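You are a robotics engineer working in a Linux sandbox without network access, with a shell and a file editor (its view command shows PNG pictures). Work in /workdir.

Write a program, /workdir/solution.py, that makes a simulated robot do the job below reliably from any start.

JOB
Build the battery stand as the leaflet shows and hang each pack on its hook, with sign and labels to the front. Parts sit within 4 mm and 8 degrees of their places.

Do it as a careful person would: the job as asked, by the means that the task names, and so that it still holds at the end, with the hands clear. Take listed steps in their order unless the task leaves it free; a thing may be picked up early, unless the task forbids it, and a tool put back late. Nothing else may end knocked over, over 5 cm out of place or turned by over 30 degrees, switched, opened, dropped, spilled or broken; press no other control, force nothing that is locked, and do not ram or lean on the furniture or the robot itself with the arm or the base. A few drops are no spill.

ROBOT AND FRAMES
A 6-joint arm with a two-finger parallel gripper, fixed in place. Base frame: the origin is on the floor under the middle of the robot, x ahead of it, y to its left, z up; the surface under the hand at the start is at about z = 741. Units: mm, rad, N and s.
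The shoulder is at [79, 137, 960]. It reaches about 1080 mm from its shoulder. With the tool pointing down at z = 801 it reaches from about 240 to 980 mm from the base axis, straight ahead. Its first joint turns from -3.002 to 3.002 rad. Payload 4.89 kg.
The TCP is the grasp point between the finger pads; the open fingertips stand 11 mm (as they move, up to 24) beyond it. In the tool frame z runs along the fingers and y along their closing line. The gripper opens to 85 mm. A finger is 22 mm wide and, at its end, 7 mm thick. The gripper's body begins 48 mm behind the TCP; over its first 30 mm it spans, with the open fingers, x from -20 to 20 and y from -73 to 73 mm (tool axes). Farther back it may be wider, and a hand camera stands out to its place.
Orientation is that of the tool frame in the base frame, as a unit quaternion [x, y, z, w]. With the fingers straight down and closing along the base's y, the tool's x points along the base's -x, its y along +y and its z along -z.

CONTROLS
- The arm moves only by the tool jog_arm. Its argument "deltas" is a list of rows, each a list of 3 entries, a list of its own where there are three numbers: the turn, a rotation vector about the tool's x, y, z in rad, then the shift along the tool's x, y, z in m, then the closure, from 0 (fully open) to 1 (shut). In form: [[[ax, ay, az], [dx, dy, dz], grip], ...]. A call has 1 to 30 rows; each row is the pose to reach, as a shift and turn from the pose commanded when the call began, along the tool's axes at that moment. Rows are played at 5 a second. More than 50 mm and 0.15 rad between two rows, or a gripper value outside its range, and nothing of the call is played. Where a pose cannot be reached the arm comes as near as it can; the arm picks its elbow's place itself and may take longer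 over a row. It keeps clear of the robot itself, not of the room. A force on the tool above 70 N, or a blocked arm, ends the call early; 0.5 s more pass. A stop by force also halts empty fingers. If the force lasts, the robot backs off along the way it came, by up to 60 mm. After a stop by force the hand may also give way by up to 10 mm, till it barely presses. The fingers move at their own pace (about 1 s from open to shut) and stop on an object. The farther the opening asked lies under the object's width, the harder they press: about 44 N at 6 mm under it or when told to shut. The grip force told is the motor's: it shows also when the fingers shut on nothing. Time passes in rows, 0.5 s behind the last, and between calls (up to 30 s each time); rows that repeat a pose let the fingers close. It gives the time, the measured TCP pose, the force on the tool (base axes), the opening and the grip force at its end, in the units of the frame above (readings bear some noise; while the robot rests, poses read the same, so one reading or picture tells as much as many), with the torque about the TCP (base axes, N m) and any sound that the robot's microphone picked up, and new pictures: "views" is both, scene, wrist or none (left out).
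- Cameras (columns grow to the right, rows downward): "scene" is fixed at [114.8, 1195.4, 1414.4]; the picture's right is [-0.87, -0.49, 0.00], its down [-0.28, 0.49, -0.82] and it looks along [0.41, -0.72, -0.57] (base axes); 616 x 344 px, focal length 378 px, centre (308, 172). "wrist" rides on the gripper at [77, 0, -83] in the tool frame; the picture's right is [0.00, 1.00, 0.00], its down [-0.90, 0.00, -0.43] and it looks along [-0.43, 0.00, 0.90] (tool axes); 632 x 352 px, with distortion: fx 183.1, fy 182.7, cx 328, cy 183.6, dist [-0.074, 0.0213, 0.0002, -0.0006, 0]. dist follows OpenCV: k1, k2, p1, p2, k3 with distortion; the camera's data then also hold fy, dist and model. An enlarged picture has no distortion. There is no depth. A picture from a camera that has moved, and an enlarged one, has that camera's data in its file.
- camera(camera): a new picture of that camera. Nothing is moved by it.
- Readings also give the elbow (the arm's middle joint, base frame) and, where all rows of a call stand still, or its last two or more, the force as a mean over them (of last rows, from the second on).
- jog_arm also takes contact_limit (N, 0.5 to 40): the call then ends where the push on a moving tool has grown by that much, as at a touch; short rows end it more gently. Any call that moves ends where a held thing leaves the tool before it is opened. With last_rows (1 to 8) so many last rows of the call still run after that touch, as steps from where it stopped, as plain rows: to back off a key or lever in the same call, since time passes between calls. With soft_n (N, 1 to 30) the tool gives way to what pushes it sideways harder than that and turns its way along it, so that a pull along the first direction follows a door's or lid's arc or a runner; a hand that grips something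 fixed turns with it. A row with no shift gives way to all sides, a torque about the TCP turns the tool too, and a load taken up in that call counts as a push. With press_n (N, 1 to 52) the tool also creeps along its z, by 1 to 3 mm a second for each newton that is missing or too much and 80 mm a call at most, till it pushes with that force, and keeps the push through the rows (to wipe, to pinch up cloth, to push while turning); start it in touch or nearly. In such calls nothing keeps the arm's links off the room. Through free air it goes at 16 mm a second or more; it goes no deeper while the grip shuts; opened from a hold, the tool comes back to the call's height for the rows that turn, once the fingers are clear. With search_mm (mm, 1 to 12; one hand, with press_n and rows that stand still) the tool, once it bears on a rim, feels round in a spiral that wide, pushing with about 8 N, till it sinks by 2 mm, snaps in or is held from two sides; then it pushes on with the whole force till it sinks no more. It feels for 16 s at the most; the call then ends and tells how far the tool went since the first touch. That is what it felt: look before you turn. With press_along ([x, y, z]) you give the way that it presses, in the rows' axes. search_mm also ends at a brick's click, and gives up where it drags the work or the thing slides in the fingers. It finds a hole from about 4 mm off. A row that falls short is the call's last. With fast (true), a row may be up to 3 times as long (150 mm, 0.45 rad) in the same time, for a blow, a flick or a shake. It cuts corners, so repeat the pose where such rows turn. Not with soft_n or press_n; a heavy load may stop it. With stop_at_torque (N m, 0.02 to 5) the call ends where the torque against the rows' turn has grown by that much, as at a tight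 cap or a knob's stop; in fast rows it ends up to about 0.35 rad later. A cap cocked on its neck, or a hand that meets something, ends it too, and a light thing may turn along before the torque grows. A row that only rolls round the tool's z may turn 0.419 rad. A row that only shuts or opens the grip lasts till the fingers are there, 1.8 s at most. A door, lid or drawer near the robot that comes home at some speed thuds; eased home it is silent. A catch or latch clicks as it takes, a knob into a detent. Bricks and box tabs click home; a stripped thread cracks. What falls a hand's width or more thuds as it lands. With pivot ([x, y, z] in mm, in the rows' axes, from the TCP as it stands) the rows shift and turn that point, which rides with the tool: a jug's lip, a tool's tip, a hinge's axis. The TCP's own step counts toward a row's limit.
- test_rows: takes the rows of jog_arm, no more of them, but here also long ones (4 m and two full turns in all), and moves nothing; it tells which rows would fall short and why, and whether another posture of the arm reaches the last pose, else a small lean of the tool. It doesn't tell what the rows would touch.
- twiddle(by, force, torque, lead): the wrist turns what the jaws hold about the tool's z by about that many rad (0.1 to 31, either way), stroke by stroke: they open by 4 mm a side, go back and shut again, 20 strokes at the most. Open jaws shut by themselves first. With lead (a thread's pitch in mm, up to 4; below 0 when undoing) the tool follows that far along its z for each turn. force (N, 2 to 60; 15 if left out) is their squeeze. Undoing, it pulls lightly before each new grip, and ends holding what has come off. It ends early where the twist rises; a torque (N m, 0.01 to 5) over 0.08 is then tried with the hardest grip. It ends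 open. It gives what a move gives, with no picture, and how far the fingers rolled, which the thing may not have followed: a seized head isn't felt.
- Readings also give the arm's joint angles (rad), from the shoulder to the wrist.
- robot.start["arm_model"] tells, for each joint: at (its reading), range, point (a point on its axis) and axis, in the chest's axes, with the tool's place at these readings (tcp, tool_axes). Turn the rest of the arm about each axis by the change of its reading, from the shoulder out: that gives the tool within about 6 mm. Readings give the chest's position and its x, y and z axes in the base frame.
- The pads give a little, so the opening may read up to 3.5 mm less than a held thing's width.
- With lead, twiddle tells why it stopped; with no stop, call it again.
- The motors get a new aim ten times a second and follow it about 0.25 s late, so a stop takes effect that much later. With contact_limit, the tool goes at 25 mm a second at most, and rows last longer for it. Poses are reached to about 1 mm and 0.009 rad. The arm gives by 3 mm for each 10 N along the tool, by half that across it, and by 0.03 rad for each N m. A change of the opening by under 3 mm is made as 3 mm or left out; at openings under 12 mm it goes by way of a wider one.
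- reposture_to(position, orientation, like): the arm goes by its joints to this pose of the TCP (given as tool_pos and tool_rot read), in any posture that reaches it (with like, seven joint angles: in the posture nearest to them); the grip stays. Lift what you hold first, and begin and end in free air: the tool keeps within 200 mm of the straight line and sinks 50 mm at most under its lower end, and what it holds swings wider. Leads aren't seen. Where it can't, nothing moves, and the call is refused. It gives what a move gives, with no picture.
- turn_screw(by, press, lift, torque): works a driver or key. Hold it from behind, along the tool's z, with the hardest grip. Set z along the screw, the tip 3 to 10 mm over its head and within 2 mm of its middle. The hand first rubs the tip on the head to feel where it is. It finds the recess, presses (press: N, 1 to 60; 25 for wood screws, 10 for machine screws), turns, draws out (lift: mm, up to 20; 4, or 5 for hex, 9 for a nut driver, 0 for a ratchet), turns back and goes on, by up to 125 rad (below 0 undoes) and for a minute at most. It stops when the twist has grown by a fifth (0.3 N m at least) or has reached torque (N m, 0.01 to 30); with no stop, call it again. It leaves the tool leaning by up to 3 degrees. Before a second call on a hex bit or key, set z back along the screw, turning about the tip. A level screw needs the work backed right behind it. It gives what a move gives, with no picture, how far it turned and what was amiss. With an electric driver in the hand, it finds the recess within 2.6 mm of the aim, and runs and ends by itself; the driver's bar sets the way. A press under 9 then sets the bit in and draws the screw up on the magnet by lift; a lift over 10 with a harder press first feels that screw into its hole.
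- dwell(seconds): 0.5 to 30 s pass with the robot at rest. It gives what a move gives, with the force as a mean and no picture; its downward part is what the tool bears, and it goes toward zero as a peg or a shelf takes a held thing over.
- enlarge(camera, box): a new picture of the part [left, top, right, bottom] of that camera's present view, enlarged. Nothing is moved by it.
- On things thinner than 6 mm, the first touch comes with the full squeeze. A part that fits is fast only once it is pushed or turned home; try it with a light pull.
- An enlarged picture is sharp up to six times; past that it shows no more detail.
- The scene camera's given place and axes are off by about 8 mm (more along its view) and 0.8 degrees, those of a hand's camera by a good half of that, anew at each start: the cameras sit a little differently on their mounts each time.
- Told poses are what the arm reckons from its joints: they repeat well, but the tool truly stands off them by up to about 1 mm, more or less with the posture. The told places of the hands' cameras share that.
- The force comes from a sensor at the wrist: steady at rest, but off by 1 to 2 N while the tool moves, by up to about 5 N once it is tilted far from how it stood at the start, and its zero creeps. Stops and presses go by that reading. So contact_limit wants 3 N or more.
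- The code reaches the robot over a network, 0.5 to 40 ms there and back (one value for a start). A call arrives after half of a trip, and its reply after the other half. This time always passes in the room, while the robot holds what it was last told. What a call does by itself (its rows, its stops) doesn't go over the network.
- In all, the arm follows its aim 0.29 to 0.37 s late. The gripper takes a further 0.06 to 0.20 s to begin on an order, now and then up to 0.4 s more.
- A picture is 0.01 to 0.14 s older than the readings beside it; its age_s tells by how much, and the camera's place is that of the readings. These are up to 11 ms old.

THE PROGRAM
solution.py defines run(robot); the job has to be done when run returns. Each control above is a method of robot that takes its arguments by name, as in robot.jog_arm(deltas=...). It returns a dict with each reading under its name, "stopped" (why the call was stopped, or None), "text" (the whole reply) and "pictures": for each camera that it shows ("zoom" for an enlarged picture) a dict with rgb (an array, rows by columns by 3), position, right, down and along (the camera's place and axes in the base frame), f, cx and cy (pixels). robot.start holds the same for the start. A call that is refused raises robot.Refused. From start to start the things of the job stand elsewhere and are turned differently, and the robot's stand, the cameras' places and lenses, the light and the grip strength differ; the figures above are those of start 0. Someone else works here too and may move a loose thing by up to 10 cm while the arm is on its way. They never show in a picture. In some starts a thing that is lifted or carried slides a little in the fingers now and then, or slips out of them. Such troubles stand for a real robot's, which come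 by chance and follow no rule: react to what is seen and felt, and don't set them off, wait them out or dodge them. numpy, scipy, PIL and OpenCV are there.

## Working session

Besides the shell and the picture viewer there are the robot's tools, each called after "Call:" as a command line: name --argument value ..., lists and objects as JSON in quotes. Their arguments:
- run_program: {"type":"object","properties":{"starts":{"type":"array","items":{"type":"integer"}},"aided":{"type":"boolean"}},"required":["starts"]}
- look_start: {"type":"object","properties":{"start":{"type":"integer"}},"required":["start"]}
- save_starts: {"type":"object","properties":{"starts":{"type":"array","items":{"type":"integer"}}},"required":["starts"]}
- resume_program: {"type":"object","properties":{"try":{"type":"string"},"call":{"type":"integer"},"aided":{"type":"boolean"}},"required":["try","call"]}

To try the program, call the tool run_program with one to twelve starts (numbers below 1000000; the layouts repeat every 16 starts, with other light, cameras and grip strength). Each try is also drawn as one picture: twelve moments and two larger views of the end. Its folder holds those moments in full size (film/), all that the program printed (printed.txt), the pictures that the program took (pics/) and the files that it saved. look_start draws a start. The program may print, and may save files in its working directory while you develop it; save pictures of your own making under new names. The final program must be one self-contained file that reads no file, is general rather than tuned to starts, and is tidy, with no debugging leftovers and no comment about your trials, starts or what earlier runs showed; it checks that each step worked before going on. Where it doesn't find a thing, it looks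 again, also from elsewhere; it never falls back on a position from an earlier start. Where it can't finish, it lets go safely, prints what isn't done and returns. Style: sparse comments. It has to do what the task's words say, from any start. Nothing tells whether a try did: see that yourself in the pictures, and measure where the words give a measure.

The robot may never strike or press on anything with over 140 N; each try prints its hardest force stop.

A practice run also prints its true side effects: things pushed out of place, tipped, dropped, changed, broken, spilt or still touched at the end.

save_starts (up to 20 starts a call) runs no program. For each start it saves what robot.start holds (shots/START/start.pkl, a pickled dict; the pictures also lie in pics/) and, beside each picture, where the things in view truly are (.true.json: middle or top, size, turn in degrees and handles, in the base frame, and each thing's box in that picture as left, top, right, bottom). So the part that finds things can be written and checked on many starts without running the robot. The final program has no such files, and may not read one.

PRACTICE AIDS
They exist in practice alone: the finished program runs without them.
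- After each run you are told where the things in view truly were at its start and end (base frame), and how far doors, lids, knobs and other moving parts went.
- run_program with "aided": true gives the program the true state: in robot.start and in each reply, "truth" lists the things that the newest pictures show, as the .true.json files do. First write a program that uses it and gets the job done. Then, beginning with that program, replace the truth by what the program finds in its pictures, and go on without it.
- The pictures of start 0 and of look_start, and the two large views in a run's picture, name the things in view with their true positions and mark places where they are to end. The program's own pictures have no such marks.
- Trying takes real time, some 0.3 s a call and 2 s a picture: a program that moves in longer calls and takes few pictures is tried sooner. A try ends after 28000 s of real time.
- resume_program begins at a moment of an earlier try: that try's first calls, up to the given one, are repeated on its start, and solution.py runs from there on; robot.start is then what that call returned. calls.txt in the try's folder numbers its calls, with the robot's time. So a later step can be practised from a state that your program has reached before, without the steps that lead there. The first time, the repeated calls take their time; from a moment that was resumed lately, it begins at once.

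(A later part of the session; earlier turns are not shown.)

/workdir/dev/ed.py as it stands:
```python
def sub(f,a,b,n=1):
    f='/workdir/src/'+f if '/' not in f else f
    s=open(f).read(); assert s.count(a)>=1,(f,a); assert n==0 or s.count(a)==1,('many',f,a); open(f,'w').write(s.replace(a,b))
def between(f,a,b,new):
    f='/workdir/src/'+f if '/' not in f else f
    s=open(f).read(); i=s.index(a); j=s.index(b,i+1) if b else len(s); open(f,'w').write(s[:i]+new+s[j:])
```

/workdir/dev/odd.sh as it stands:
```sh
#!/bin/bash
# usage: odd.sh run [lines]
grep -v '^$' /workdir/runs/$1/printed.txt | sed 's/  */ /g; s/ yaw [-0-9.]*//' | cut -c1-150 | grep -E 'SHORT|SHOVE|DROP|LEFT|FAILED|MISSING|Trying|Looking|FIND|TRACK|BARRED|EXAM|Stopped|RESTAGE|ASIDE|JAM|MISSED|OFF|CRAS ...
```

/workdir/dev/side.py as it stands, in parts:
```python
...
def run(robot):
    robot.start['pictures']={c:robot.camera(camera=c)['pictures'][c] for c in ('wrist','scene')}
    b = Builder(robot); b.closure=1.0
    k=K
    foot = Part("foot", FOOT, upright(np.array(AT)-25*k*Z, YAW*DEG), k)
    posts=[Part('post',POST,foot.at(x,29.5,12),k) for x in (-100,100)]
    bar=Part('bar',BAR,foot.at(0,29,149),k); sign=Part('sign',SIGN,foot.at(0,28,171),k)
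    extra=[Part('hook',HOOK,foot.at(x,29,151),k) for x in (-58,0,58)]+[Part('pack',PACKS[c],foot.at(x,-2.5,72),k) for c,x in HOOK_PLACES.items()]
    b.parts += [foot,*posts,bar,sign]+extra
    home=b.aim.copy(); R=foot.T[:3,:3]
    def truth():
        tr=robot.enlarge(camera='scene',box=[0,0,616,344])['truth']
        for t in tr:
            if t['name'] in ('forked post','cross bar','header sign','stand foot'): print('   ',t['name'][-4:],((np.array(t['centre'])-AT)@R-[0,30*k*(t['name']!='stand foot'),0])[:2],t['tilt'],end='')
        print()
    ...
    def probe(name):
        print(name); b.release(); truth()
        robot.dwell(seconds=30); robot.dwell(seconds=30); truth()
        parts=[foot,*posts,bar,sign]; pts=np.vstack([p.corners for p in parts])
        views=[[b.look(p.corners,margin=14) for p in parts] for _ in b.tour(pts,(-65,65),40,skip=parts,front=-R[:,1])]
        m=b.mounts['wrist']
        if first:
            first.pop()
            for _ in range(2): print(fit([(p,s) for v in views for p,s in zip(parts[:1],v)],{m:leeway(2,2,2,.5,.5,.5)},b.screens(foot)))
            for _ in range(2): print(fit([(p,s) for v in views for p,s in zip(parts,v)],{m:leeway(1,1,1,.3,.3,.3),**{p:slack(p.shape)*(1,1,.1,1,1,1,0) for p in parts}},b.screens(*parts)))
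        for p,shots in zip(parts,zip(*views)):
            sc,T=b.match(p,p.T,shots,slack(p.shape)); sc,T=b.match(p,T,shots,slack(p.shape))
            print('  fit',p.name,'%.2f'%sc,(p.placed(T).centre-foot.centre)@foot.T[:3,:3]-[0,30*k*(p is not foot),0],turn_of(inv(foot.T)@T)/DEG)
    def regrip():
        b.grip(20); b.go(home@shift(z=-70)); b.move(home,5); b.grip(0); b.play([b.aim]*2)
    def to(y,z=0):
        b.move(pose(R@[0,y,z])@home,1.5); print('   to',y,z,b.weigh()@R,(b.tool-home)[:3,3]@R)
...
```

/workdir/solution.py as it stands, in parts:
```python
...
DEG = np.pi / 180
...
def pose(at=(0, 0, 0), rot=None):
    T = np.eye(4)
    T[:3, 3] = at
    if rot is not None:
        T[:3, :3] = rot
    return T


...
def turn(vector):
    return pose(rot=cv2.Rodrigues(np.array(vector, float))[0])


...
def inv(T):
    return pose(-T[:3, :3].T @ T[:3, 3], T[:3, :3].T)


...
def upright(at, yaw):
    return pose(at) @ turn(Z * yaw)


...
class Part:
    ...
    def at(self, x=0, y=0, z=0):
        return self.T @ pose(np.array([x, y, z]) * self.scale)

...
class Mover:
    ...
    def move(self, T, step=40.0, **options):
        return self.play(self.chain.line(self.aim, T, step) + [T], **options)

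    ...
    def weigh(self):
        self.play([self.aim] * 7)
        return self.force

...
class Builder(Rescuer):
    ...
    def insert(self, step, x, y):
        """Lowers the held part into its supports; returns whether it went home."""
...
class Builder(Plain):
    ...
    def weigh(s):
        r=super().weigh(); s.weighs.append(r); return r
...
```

```bash
cd /workdir && for d in runs/037_*; do echo == $d; grep -E 'STRAIGHTEN|END (header|cross)' $d/printed.txt | sed 's/array//g; s/  */ /g'; grep '^END' $d/printed.txt | awk '{printf "%s/%s ",$(NF-1),$NF} END{print ""}'; done; dev/odd.sh 037_start1003 50
```

```text
== runs/037_start1002
[526] STRAIGHTEN [([ -0.3, -2. , 143.7]), ([ 0. , -1.6, 143.7])] sign [-0.2 -1.5 1. ]
[528] STRAIGHTENED [0.5 2.6 0.3] [ 0.4 -0.9 -0.4]
END cross bar [-0.3 -1. -0.3] 1.1 2
END header sign [ 0.4 -1.7 -0.9] 2.0 2
0.8/0 1.2/0 1.1/2 2.0/2 0.6/4 0.2/2 1.3/4 0.9/2 0.9/4 1.0/2 
== runs/037_start1003
[878] STRAIGHTEN [([ 0.2, -4.9, 140.1]), ([ -0.5, -1.8, 140.2])] sign [ 1.3 -1.7 -2.7]
[880] STRAIGHTENED [-0.2 4.3 0. ] [-0.8 -0.2 -0.7]
END cross bar [ 0.1 -0.5 0.1] 0.5 2
END header sign [ 1. -1. 0.5] 1.5 2
0.7/0 1.1/0 0.5/2 1.5/2 1.2/4 1.7/1 1.0/4 1.9/1 1.1/4 1.5/1 
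== runs/037_start1005
[617] STRAIGHTEN [([ -0.2, -2.2, 141.3]), ([ -0.1, -2.4, 141.3])] sign [-0. -1.9 1.3]
[619] STRAIGHTENED [0.2 2.1 0.1] [ 1.2 -0.8 0.5]
END cross bar [ 0.2 -1.1 -0. ] 1.1 2
END header sign [ 0.2 -1.1 0.1] 1.1 2
0.4/0 1.0/0 1.1/2 1.1/2 1.5/4 1.6/2 2.2/4 1.3/2 1.7/4 2.0/2 
== runs/037_start1007
[530] STRAIGHTEN [([ 0.1, -2.2, 147. ]), ([ -0.2, -2.6, 147. ])] sign [-0.7 -2.1 -1.1]
[532] STRAIGHTENED [0.4 2.6 0. ] [-0.2 -0.4 -0.4]
END cross bar [-1.3 -1.8 -0.1] 2.2 3
END header sign [-0.8 -3.8 -0.6] 3.9 3
1.1/1 1.4/1 2.2/3 3.9/3 2.4/5 1.5/2 2.3/5 2.8/2 2.4/5 1.7/2 
== runs/037_start1008
[515] STRAIGHTEN [([ 1.1, -1.4, 142. ]), ([ -0. , 0.2, 142. ])] sign [-0.1 0.7 0.4]
[517] STRAIGHTENED [-0.8 0.3 0. ] [-0.4 -0.3 0.3]
END cross bar [-0.1 -0.3 0.4] 0.5 2
END header sign [-0.1 -0.3 0.3] 0.5 2
0.3/0 0.7/0 0.5/2 0.5/2 1.3/4 1.6/2 1.4/4 1.9/2 1.0/4 1.8/2 
== runs/037_start1013
[520] STRAIGHTEN [([ 0.5, -1.6, 142.3]), ([ 0.4, -2.1, 142.3])] sign [ 0.4 -1.7 0.5]
[522] STRAIGHTENED [-0.9 2.1 0. ] [-0.5 0.5 0.6]
END cross bar [ 0.5 -0.8 0.4] 1.0 2
END header sign [-0.4 -2. 0.3] 2.0 2
0.6/0 1.4/0 1.0/2 2.0/2 1.6/4 1.4/2 1.6/4 1.8/2 1.6/4 1.9/2 
== runs/037_start1014
[564] STRAIGHTEN [([ 0.1, -1.1, 146. ]), ([ -0.1, -2.5, 146. ])] sign [ 0.5 -2.4 0.5]
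[566] STRAIGHTENED [-0.2 1.5 0.1] [-0.6 -1.1 -0.2]
END cross bar [ 0.4 -2.2 0.4] 2.3 3
END header sign [-0.4 -4.1 0.2] 4.1 3
1.8/1 1.6/1 2.3/3 4.1/3 2.7/5 2.4/2 2.5/5 1.4/2 2.3/5 1.4/2 
== runs/037_start1015
[533] STRAIGHTEN [([ -0.5, -0.6, 139.5]), ([ -0. , -2.2, 139.5])] sign [ 0.4 -2.7 0.7]
[535] STRAIGHTENED [0.1 1.4 0.1] [-0.3 0.2 -0.1]
END cross bar [ 0. -1.2 -0.4] 1.3 2
END header sign [-0.3 -2.2 0.3] 2.2 2
0.8/0 0.7/0 1.3/2 2.2/2 1.0/4 0.9/2 1.1/4 1.1/2 1.4/4 1.3/2 
[134] measure cross bar 0.15 MISSING ERR [-18.5 13.3 -0.5] tilt 0.0/0 BIG 
[145] TRACK board [0. 0. 0.][0. 0. 0.] ERR [ 1. -0.5 -0.8] tilt 0.0/0
[151] measure cross bar 0.14 MISSING ERR [-18.5 13.3 -0.5] tilt 0.0/0 BIG 
[151] FIND cross bar [646.1 530. 756.5]
[161] EXAMINE cross bar [646.1 530. 756.5] 0.57 [631.3 512.8 744.3][ 0.1 0.2 84.9] ERR [-0.1 -0.4 -0.2] tilt 0.2/0
[171] STOPPED stopped in row 11: the held thing left the tool; the commanded pose is now the measured one [ 0.5 -0.1 -1.2]
Trying again: the cross bar slipped out of the fingers.
[181] FIND cross bar [631.3 512.5 807.2]
[191] EXAMINE cross bar [631.2 512.9 756.8] 0.63 [621.2 514.9 742. ][ 67.3 -72.9 -72.5] ERR [ 0. -1.1 -0.7] tilt 90.3/90
[191] RESTAGE cross bar [-0. 1. -0.] [-258.4 -94.5 5.3]
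Trying again: the fingers missed the cross bar.
[213] FIND cross bar [608.8 516. 741.9]
[223] EXAMINE cross bar [631.2 512.9 756.8] 0.62 [623.5 514.9 742.2][ 67.3 -74.6 -73. ] ERR [-0.2 -1.1 -0. ] tilt 91.3/90
[223] RESTAGE cross bar [-0. 1. -0.] [-259. -92.2 5.3]
[223] SHOVE cross bar
[242] TRACK board [-1.6 1.5 -1.2][ 0. 0. -0.2] ERR [-0.6 1. -2. ] tilt 0.0/0
[242] LEFT [-0. 1. -0.] [-222.2 -142.1 5.1]
[250] FIND cross bar [557.4 485.3 741.7]
[260] EXAMINE cross bar [557.4 485.3 741.7] 0.55 [623.6 515. 742.1][ 66.3 -73.6 -73.6] ERR [-0.3 -0.8 -0.1] tilt 90.0/90
[260] RESTAGE cross bar [0. 1. 0.] [-259. -92.2 5.6]
[275] STOPPED stopped in row 21: the held thing left the tool; the commanded pose is now the measured one [-3.7 0.7 3.4]
[275] SOUND heard thud
Trying again: the cross bar slipped out of the fingers.
[286] FIND cross bar [ 577.9 291.8 1055.1]
[296] EXAMINE cross bar [566.7 260.2 888.1] 0.61 [540.8 321.3 747.7][87.2 8.7 14.1] ERR [ 0. 0.3 -0.2] tilt 87.4/90
[296] RESTAGE cross bar [0.1 1. 0. ] [ -45.7 -135.8 11.7]
[317] LEFT [ 0. 1. -0.] [ 1.7 -106.3 176.9]
[711] STOPPED stopped in row 12: the held thing left the tool; the commanded pose is now the measured one [-0.5 -0.1 -0.6]
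[711] SOUND heard thud
Trying again: the sign slipped out of the fingers.
[721] FIND sign [681.5 445.6 973. ]
[742] EXAMINE sign [720.1 483.1 758.1] 0.78 [690.6 485.9 770.4][-81.2 90.9 -61. ] ERR [0.3 0.3 0.8] tilt 112.2/112
[742] RESTAGE sign [-0. -0.9 -0.4] [-237.8 19.4 21.9]
[750] STOPPED stopped in row 1: the force on the tool passed its limit at 70 N (the readings are from after the stop); the commanded pose is now the m
Trying again: the fingers missed the sign.
[762] FIND sign [719.5 482.7 758.5]
[772] EXAMINE sign [719.5 482.7 758.5] 0.76 [699.2 487.5 770.4][-80.1 92.4 -62. ] ERR [-0.4 0.5 0.2] tilt 112.2/112
[772] RESTAGE sign [-0. -0.9 -0.4] [-239.4 27.7 21.9]
[781] STOPPED stopped in row 1: the held thing left the tool; the commanded pose is now the measured one [-5.5 -1.2 6.6]
Trying again: the fingers missed the sign.
[794] FIND sign [728.2 483.3 758.3]
[804] EXAMINE sign [728.2 483.3 758.3] 0.75 [708. 488.7 770.5][-80.4 92.1 -61.8] ERR [0.3 0.5 0.2] tilt 112.3/112
[804] RESTAGE sign [-0. -0.9 -0.4] [-241.8 36.4 21.9]
[829] lower left 4.0 [-0.4 -0.2 0.3] [0.03, -0.14, -0.01] JAM
[832] LEFT [-0. -1. -0.] [ -2.4 -109.4 180.8]
[848] measure sign 0.38 MISSING ERR [-0.7 -3.4 -5.9] tilt 90.1/91 BIG mark 0.84
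[848] FIND sign [565.3 263.2 917.4]
[858] EXAMINE sign [568.1 258.1 927.3] 0.87 [550.1 282.9 913.9][ -35.3 107.2 -105.5] ERR [-0.4 0.5 0.9] tilt 90.9/91
The stand is built and the packs hang on their hooks.
```

```bash
cd /workdir && sed -n '560,570p' runs/037_start1014/calls.txt | tr '\n' ';'; python - <<'E'
import sys; sys.path.insert(0,'dev')
from ed import *
between('/workdir/dev/side.py','    def to(y,z=0):',None,'''    def to(y,tip=0):
        P=foot.at(0,28,179)
        b.move(pose(R@[0,y,0])@P@turn(-X*tip*DEG)@inv(P)@home,1.5); print('   to',y,tip,b.weigh()@R,(b.tool-home)[:3,3]@R)
    print(b.weigh()@R); truth()
    EXPERIMENT(to,probe,regrip,truth)
K=0.971; AT=(663,211,766); YAW=23
def EXPERIMENT(to,probe,regrip,truth):
    to(6); truth(); to(8); truth(); to(4); truth(); to(2); truth(); probe('back')
    regrip(); to(6); to(2,3.5); truth(); probe('tipped')
    regrip(); to(7); to(2,3.5); to(0,3); truth(); probe('tipped and let down')
''')
E
cat src/*.py dev/side.py > solution.py
```

```text
560 822.6 s enlarge;561 822.6 s enlarge;562 825.0 s jog_arm;563 826.6 s jog_arm;564 829.7 s jog_arm;565 831.3 s jog_arm;566 832.7 s jog_arm;567 833.9 s jog_arm;568 835.9 s jog_arm;569 837.7 s jog_arm;570 838.0 s test_rows;
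```

Call:
resume_program --try "037_start1014" --call 564 --aided true

```text
start 1014: the program crashed; ended at 915 s after 25 calls; force stops 0; side effects: none; picture: runs/038_start1014/film.png
truly, at the start (base frame, mm): stand foot middle [663.0, 211.0, 766.0], turned 23.0 degrees; forked post middle [792.0, 540.0, 835.0], turned -86.0 degrees; forked post middle [798.0, 443.0, 835.0], turned -86.0 degrees; cross bar middle [677.0, 484.0, 763.0], turned -86.0 degrees; header sign middle [737.0, 488.0, 783.0], turned -86.0 degrees; display hook middle [669.0, 6.0, 776.0], turned -94.0 degrees; battery pack middle [757.0, -76.0, 794.0], turned -94.0 degrees; display hook middle [664.0, -70.0, 776.0], turned -94.0 degrees; battery pack middle [752.0, -152.0, 794.0], turned -94.0 degrees; display hook middle [658.0, -146.0, 776.0], turned -94.0 degrees; battery pack middle [762.0, 0.0, 794.0], turned -94.0 degrees; hook and battery board middle [704.0, -73.0, 762.0], turned -94.0 degrees
truly, at the end (base frame, mm): stand foot middle [663.0, 211.0, 766.0], turned 23.0 degrees; forked post middle [562.0, 199.0, 839.0], turned -157.0 degrees; forked post middle [742.0, 274.0, 839.0], turned -157.0 degrees; cross bar middle [653.0, 236.0, 900.0], turned -157.0 degrees; header sign middle [653.0, 234.0, 941.0], turned 23.0 degrees; display hook middle [612.0, 191.0, 900.0], turned 23.0 degrees; battery pack middle [614.0, 187.0, 857.0], turned 23.0 degrees; display hook middle [663.0, 212.0, 900.0], turned 23.0 degrees; battery pack middle [665.0, 209.0, 857.0], turned 22.0 degrees; display hook middle [715.0, 234.0, 900.0], turned 23.0 degrees; battery pack middle [717.0, 230.0, 857.0], turned 23.0 degrees; hook and battery board middle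 [703.0, -73.0, 762.0], turned -94.0 degrees
[-0.65 -0.82  0.99]
    foot [0. 0.] 0    post [-96.74  -1.1 ] 1    post [97.34 -2.01] 1     bar [ 0.56 -2.21] 3    sign [ 0.56 -2.21] 0
   to 6 0 [ 0.01 -3.34  0.25] [-0.08  4.92 -0.2 ]
    foot [0. 0.] 0    post [-96.88   1.13] 1    post [97.2   0.23] 1     bar [1.21 1.86] 1    sign [0.29 2.25] 0
   to 8 0 [-0.46 -6.36  0.25] [ 0.31  5.84 -0.1 ]
    foot [0. 0.] 0    post [-96.88   1.13] 1    post [97.59  1.15] 1     bar [1.21 1.86] 1    sign [0.68 3.17] 1
   to 4 0 [ 0.18 -4.23  0.12] [-0.33  5.36 -0.1 ]
    foot [0. 0.] 0    post [-97.8    1.52] 1    post [97.2   0.23] 1     bar [0.29 2.25] 1    sign [0.29 2.25] 0
   to 2 0 [-0.12 -1.5   0.08] [-0.55  2.3  -0.3 ]
    foot [0. 0.] 0    post [-97.27   0.21] 0    post [96.81 -0.69] 0     bar [0.42 0.02] 2    sign [0.42 0.02] 0
back
    foot [0. 0.] 0    post [-97.66  -0.71] 1    post [97.34 -2.01] 1     bar [ 0.56 -2.21] 3    sign [-0.22 -4.05] 3
    foot [0. 0.] 0    post [-97.66  -0.71] 1    post [97.34 -2.01] 1     bar [ 0.56 -2.21] 3    sign [-0.22 -4.05] 3
Traceback (most recent call last):
  File "solution.py", line 1920, in run
    EXPERIMENT(to,probe,regrip,truth)
    ~~~~~~~~~~^^^^^^^^^^^^^^^^^^^^^^^
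  File "solution.py", line 1923, in EXPERIMENT
    to(6); truth(); to(8); truth(); to(4); truth(); to(2); truth(); probe('back')
                                                                    ~~~~~^^^^^^^^
  File "solution.py", line 1905, in probe
    views=[[b.look(p.corners,margin=14) for p in parts] for _ in b.tour(pts,(-65,65),40,skip=parts,front=-R[:,1])]
                                                                 ~~~~~~^^^^^^^^^^^^^^^^^^^^^^^^^^^^^^^^^^^^^^^^^^
  File "solution.py", line 1028, in tour
    yield self.view(points, toward, distance, skip)
          ~~~~~~~~~^^^^^^^^^^^^^^^^^^^^^^^^^^^^^^^^
  File "solution.py", line 1016, in view
    self.go(T, route)
    ~~~~~~~^^^^^^^^^^
  File "solution.py", line 960, in go
    raise Trouble(stopped)
<run_path>.Trouble: the arm fell short
```

```bash
cd /workdir && python - <<'E'
import sys; sys.path.insert(0,'dev')
from ed import *
sub('/workdir/dev/side.py','''b.closure=1.0
''','''b.closure=1.0
    m=robot.start['arm_model']; print(m['at'],robot.start['joint angles'],m['tcp'],m['tool_axes'],robot.start['tool_pos'])
    b.chain.tool=pose(robot.start["chest position"], np.array(robot.start["chest axes"]).T)@pose(m['tcp'],np.array(m['tool_axes']).T)
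    b.wall.T,b.wall.lost=upright((720,208,742),-90*DEG),False
''')
between('/workdir/dev/side.py','def EXPERIMENT(to,probe,regrip,truth):\n    to',None,'''def EXPERIMENT(to,probe,regrip,truth):
    to(6); to(2); probe('back')
    regrip(); to(6,3.5); to(2,3.5); truth(); probe('tipped')
    regrip(); to(6,3.5); to(0,3); truth(); probe('tipped and let down')
    regrip(); to(6,2); to(2,2); truth(); probe('tipped 2')
''')
sub('/workdir/dev/side.py',"robot.dwell(seconds=30); robot.dwell(seconds=30); truth()","robot.dwell(seconds=30)")
E
cat src/*.py dev/side.py > solution.py
```

```text
(no output)
```

Call:
resume_program --try "037_start1014" --call 564 --aided true

```text
start 1014: the program ran to its end; ended at 1080 s after 117 calls; force stops 0; side effects: none; picture: runs/039_start1014/film.png
truly, at the start (base frame, mm): stand foot middle [663.0, 211.0, 766.0], turned 23.0 degrees; forked post middle [792.0, 540.0, 835.0], turned -86.0 degrees; forked post middle [798.0, 443.0, 835.0], turned -86.0 degrees; cross bar middle [677.0, 484.0, 763.0], turned -86.0 degrees; header sign middle [737.0, 488.0, 783.0], turned -86.0 degrees; display hook middle [669.0, 6.0, 776.0], turned -94.0 degrees; battery pack middle [757.0, -76.0, 794.0], turned -94.0 degrees; display hook middle [664.0, -70.0, 776.0], turned -94.0 degrees; battery pack middle [752.0, -152.0, 794.0], turned -94.0 degrees; display hook middle [658.0, -146.0, 776.0], turned -94.0 degrees; battery pack middle [762.0, 0.0, 794.0], turned -94.0 degrees; hook and battery board middle [704.0, -73.0, 762.0], turned -94.0 degrees
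truly, at the end (base frame, mm): stand foot middle [663.0, 211.0, 766.0], turned 23.0 degrees; forked post middle [563.0, 199.0, 839.0], turned -157.0 degrees; forked post middle [742.0, 274.0, 839.0], turned -157.0 degrees; cross bar middle [653.0, 236.0, 900.0], turned -157.0 degrees; header sign middle [654.0, 235.0, 941.0], turned 23.0 degrees; display hook middle [612.0, 191.0, 900.0], turned 23.0 degrees; battery pack middle [614.0, 187.0, 857.0], turned 23.0 degrees; display hook middle [663.0, 212.0, 900.0], turned 23.0 degrees; battery pack middle [665.0, 209.0, 857.0], turned 22.0 degrees; display hook middle [715.0, 234.0, 900.0], turned 23.0 degrees; battery pack middle [717.0, 230.0, 857.0], turned 22.0 degrees
    sign [ 0.56 -2.21] 0
   to 6 0 [ 0.01 -3.34  0.25] [-0.08  4.92 -0.2 ]
   to 2 0 [-0.3  -0.62 -0.05] [-0.02  1.75 -0.2 ]
back
    foot [0. 0.] 0    post [-97.66  -0.71] 1    post [97.34 -2.01] 1     bar [ 0.56 -2.21] 3    sign [-0.22 -4.05] 3
0.8404483166467068
0.8450294893076163
0.5654581989799934
0.5869273777587721
  fit foot 0.85 [ 0.01  0.   -0.13] [0. 0. 0.]
  fit post 0.82 [-97.47  -1.07  72.15] [ 0.96 -0.1   0.11]
  fit post 0.74 [97.05 -1.21 72.54] [ 0.93  0.04 -0.05]
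  fit bar 0.55 [  0.43  -2.2  133.48] [ 2.65 -0.26 -0.13]
  fit sign 0.83 [ -0.13  -3.69 174.89] [ 2.93 -0.12 -0.05]
   to 6 3.5 [-0.   -3.56  0.18] [ 0.18  7.85 -0.1 ]
   to 2 3.5 [-0.02  0.5   0.36] [ 0.12  4.62 -0.2 ]
    foot [0. 0.] 0    post [-97.27   0.21] 0    post [97.73 -1.09] 0     bar [0.42 0.02] 2    sign [-0.11  1.33] 3
tipped
    foot [0. 0.] 0    post [-96.74  -1.1 ] 1    post [97.34 -2.01] 1     bar [ 0.56 -2.21] 3    sign [-0.22 -4.05] 3
  fit foot 0.84 [-0.12 -0.08 -0.12] [ 0.    0.   -0.03]
  fit post 0.81 [-97.73  -1.19  72.41] [ 0.96 -0.08  0.2 ]
  fit post 0.73 [96.95 -1.6  72.62] [ 0.79  0.12 -0.12]
  fit bar 0.52 [  0.45  -2.3  133.5 ] [ 2.71 -0.28 -0.13]
  fit sign 0.83 [ -0.28  -3.85 174.92] [ 2.89 -0.16 -0.08]
   to 6 3.5 [-0.1  -3.62  0.52] [-0.26  7.82 -0.1 ]
   to 0 3 [-0.97  1.84  0.2 ] [ 0.52  2.5  -0.2 ]
    foot [0. 0.] 0    post [-96.74  -1.1 ] 1    post [97.73 -1.09] 1     bar [ 1.87 -1.68] 2    sign [ 0.95 -1.29] 2
tipped and let down
    foot [0. 0.] 0    post [-96.74  -1.1 ] 1    post [97.34 -2.01] 1     bar [ 0.56 -2.21] 3    sign [ 1.09 -3.52] 3
  fit foot 0.84 [ 0.01  0.09 -0.05] [0.   0.   0.01]
  fit post 0.81 [-97.39  -1.18  72.72] [ 0.98 -0.06  0.12]
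  fit post 0.74 [96.75 -1.58 73.03] [ 0.8   0.18 -0.08]
  fit bar 0.53 [  0.57  -2.14 133.88] [ 2.8  -0.16 -0.07]
  fit sign 0.82 [  0.22  -3.67 175.16] [ 2.94 -0.08 -0.  ]
   to 6 2 [-0.4  -4.29  0.23] [ 0.2   6.87 -0.2 ]
   to 2 2 [-0.39 -1.29 -0.13] [0.1  4.08 0.2 ]
    foot [0. 0.] 0    post [-97.27   0.21] 0    post [97.73 -1.09] 0     bar [ 1.34 -0.37] 2    sign [0.81 0.94] 2
tipped 2
    foot [0. 0.] 0    post [-96.74  -1.1 ] 1    post [97.34 -2.01] 1     bar [ 0.56 -2.21] 3    sign [ 1.09 -3.52] 2
  fit foot 0.79 [-0.29 -0.01 -0.2 ] [ 0.    0.   -0.11]
  fit post 0.77 [-98.17  -0.8   71.9 ] [ 1.   -0.03  0.26]
  fit post 0.72 [97.83 -0.62 71.54] [ 1.11 -0.14 -0.36]
  fit bar 0.53 [  0.49  -1.72 132.88] [ 2.85 -0.35 -0.26]
  fit sign 0.76 [  0.03  -3.42 175.09] [ 2.23 -0.23 -0.18]
```

```bash
cd /workdir && python - <<'E'
import sys; sys.path.insert(0,'dev')
from ed import *
sub('/workdir/dev/side.py',"; print(m['at'],robot.start['joint angles'],m['tcp'],m['tool_axes'],robot.start['tool_pos'])","")
sub('/workdir/dev/side.py',"            print('  fit'","            if p in (foot,sign): print('  fit'")
between('/workdir/dev/side.py','def EXPERIMENT(to,probe,regrip,truth):\n    to',None,'''def EXPERIMENT(to,probe,regrip,truth):
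    to(-1.5,-.9); probe('a')
    regrip(); to(-1.5,0); probe('b')
    regrip(); to(-2.5,-.9); probe('c')
    regrip(); to(-2.5,0); probe('d')
    regrip(); to(-.8,-.9); probe('e')
    regrip(); to(-1.5,1); probe('f')
''')
E
cat src/*.py dev/side.py > solution.py
```

```text
(no output)
```

Call:
resume_program --try "037_start1014" --call 564 --aided true

```text
start 1014: the program ran to its end; ended at 1184 s after 160 calls; force stops 0; side effects: none; picture: runs/040_start1014/film.png
truly, at the start (base frame, mm): stand foot middle [663.0, 211.0, 766.0], turned 23.0 degrees; forked post middle [792.0, 540.0, 835.0], turned -86.0 degrees; forked post middle [798.0, 443.0, 835.0], turned -86.0 degrees; cross bar middle [677.0, 484.0, 763.0], turned -86.0 degrees; header sign middle [737.0, 488.0, 783.0], turned -86.0 degrees; display hook middle [669.0, 6.0, 776.0], turned -94.0 degrees; battery pack middle [757.0, -76.0, 794.0], turned -94.0 degrees; display hook middle [664.0, -70.0, 776.0], turned -94.0 degrees; battery pack middle [752.0, -152.0, 794.0], turned -94.0 degrees; display hook middle [658.0, -146.0, 776.0], turned -94.0 degrees; battery pack middle [762.0, 0.0, 794.0], turned -94.0 degrees; hook and battery board middle [704.0, -73.0, 762.0], turned -94.0 degrees
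truly, at the end (base frame, mm): stand foot middle [663.0, 211.0, 766.0], turned 23.0 degrees; forked post middle [563.0, 199.0, 839.0], turned -157.0 degrees; forked post middle [742.0, 274.0, 839.0], turned -157.0 degrees; cross bar middle [653.0, 236.0, 900.0], turned -157.0 degrees; header sign middle [653.0, 234.0, 941.0], turned 23.0 degrees; display hook middle [612.0, 191.0, 900.0], turned 23.0 degrees; battery pack middle [614.0, 187.0, 857.0], turned 23.0 degrees; display hook middle [664.0, 212.0, 900.0], turned 23.0 degrees; battery pack middle [665.0, 209.0, 857.0], turned 22.0 degrees; display hook middle [715.0, 234.0, 900.0], turned 23.0 degrees; battery pack middle [717.0, 230.0, 857.0], turned 22.0 degrees
[-0.65 -0.82  0.99]
    foot [0. 0.] 0    post [-96.74  -1.1 ] 1    post [97.34 -2.01] 1     bar [ 0.56 -2.21] 3    sign [ 0.56 -2.21] 0
   to -1.5 -0.9 [-0.45  2.86  0.49] [ 0.07 -1.88 -0.1 ]
a
    foot [0. 0.] 0    post [-96.74  -1.1 ] 1    post [97.34 -2.01] 1     bar [ 0.56 -2.21] 3    sign [ 1.09 -3.52] 3
0.8070338959449653
0.8143790459175552
0.5356481295993835
0.5346335471908537
  fit foot 0.77 [ 0.01  0.06 -0.13] [ 0.    0.   -0.02]
  fit sign 0.80 [  0.02  -3.01 175.21] [2.7  0.02 0.06]
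   to -1.5 0 [-0.34  1.91  0.46] [ 0.09 -0.8   0.  ]
b
    foot [0. 0.] 0    post [-96.74  -1.1 ] 1    post [97.34 -2.01] 1     bar [ 1.48 -2.6 ] 3    sign [ 1.09 -3.52] 3
  fit foot 0.58 [-0.11  0.28  0.15] [0.   0.   0.08]
  fit sign 0.66 [ -0.53  -2.89 175.53] [ 3.17 -0.68 -0.26]
   to -2.5 -0.9 [-0.05  4.54  0.4 ] [ 0.06 -2.42 -0.2 ]
c
    foot [0. 0.] 0    post [-97.66  -0.71] 1    post [97.34 -2.01] 1     bar [ 0.56 -2.21] 3    sign [-0.22 -4.05] 3
  fit foot 0.55 [0.01 0.1  0.13] [0.   0.   0.11]
  fit sign 0.65 [ -1.29  -3.17 176.2 ] [ 3.17 -1.01 -0.42]
   to -2.5 0 [-0.42  2.2   0.02] [-0.32 -1.27  0.4 ]
d
    foot [0. 0.] 0    post [-96.74  -1.1 ] 1    post [97.34 -2.01] 1     bar [ 0.56 -2.21] 3    sign [-0.22 -4.05] 3
  fit foot 0.57 [0.22 0.67 0.02] [0.   0.   0.01]
  fit sign 0.70 [ -1.27  -2.34 174.54] [ 3.01 -0.32 -0.11]
   to -0.8 -0.9 [-0.55 -0.18  0.02] [-1.07 -0.74 -0.4 ]
e
    foot [0. 0.] 0    post [-96.74  -1.1 ] 1    post [97.34 -2.01] 1     bar [ 0.56 -2.21] 3    sign [-0.22 -4.05] 3
  fit foot 0.58 [-0.01  0.41  0.11] [0.  0.  0.1]
  fit sign 0.70 [ -2.15  -2.23 174.13] [ 2.88 -0.15 -0.03]
   to -1.5 1 [-0.49  2.05  0.75] [-0.56 -0.3  -0.2 ]
f
    foot [0. 0.] 0    post [-96.74  -1.1 ] 1    post [97.34 -2.01] 1     bar [ 0.56 -2.21] 3    sign [-0.22 -4.05] 3
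  fit foot 0.59 [0.09 0.39 0.08] [0.   0.   0.08]
  fit sign 0.69 [ -2.1   -2.17 173.85] [2.84 0.08 0.06]
```

```bash
cd /workdir && cat src/*.py > solution.py && cp -r src keep/src041 && diff keep/solution_final031.py solution.py; python -m pyflakes solution.py 2>/dev/null; python -c "import runpy; runpy.run_path('solution.py')"; grep -nE 'open\(|pickle|truth|Image' solution.py; awk 'length>120' solution.py; wc -l solution.py
```

```text
1780a1781,1787
>     def straighten(self, posts):
>         """Rocks the posts upright by the held sign, since the packs have drawn them forward in their sockets."""
>         sag = np.mean([post.world((0, 0, 170)) - post.world((0, 0, 19)) for post in posts], axis=0)
>         plumb = shift(*-np.clip(sag[:2], -2.5, 2.5)) @ self.aim
>         for T in (pose(4 * self.foot.T[:3, 1]) @ plumb, plumb):
>             self.move(T, 1.5, contact_limit=6)
> 
1817a1825,1826
>                 if part.shape is SIGN:
>                     self.straighten(step.supports)
1881 solution.py
```

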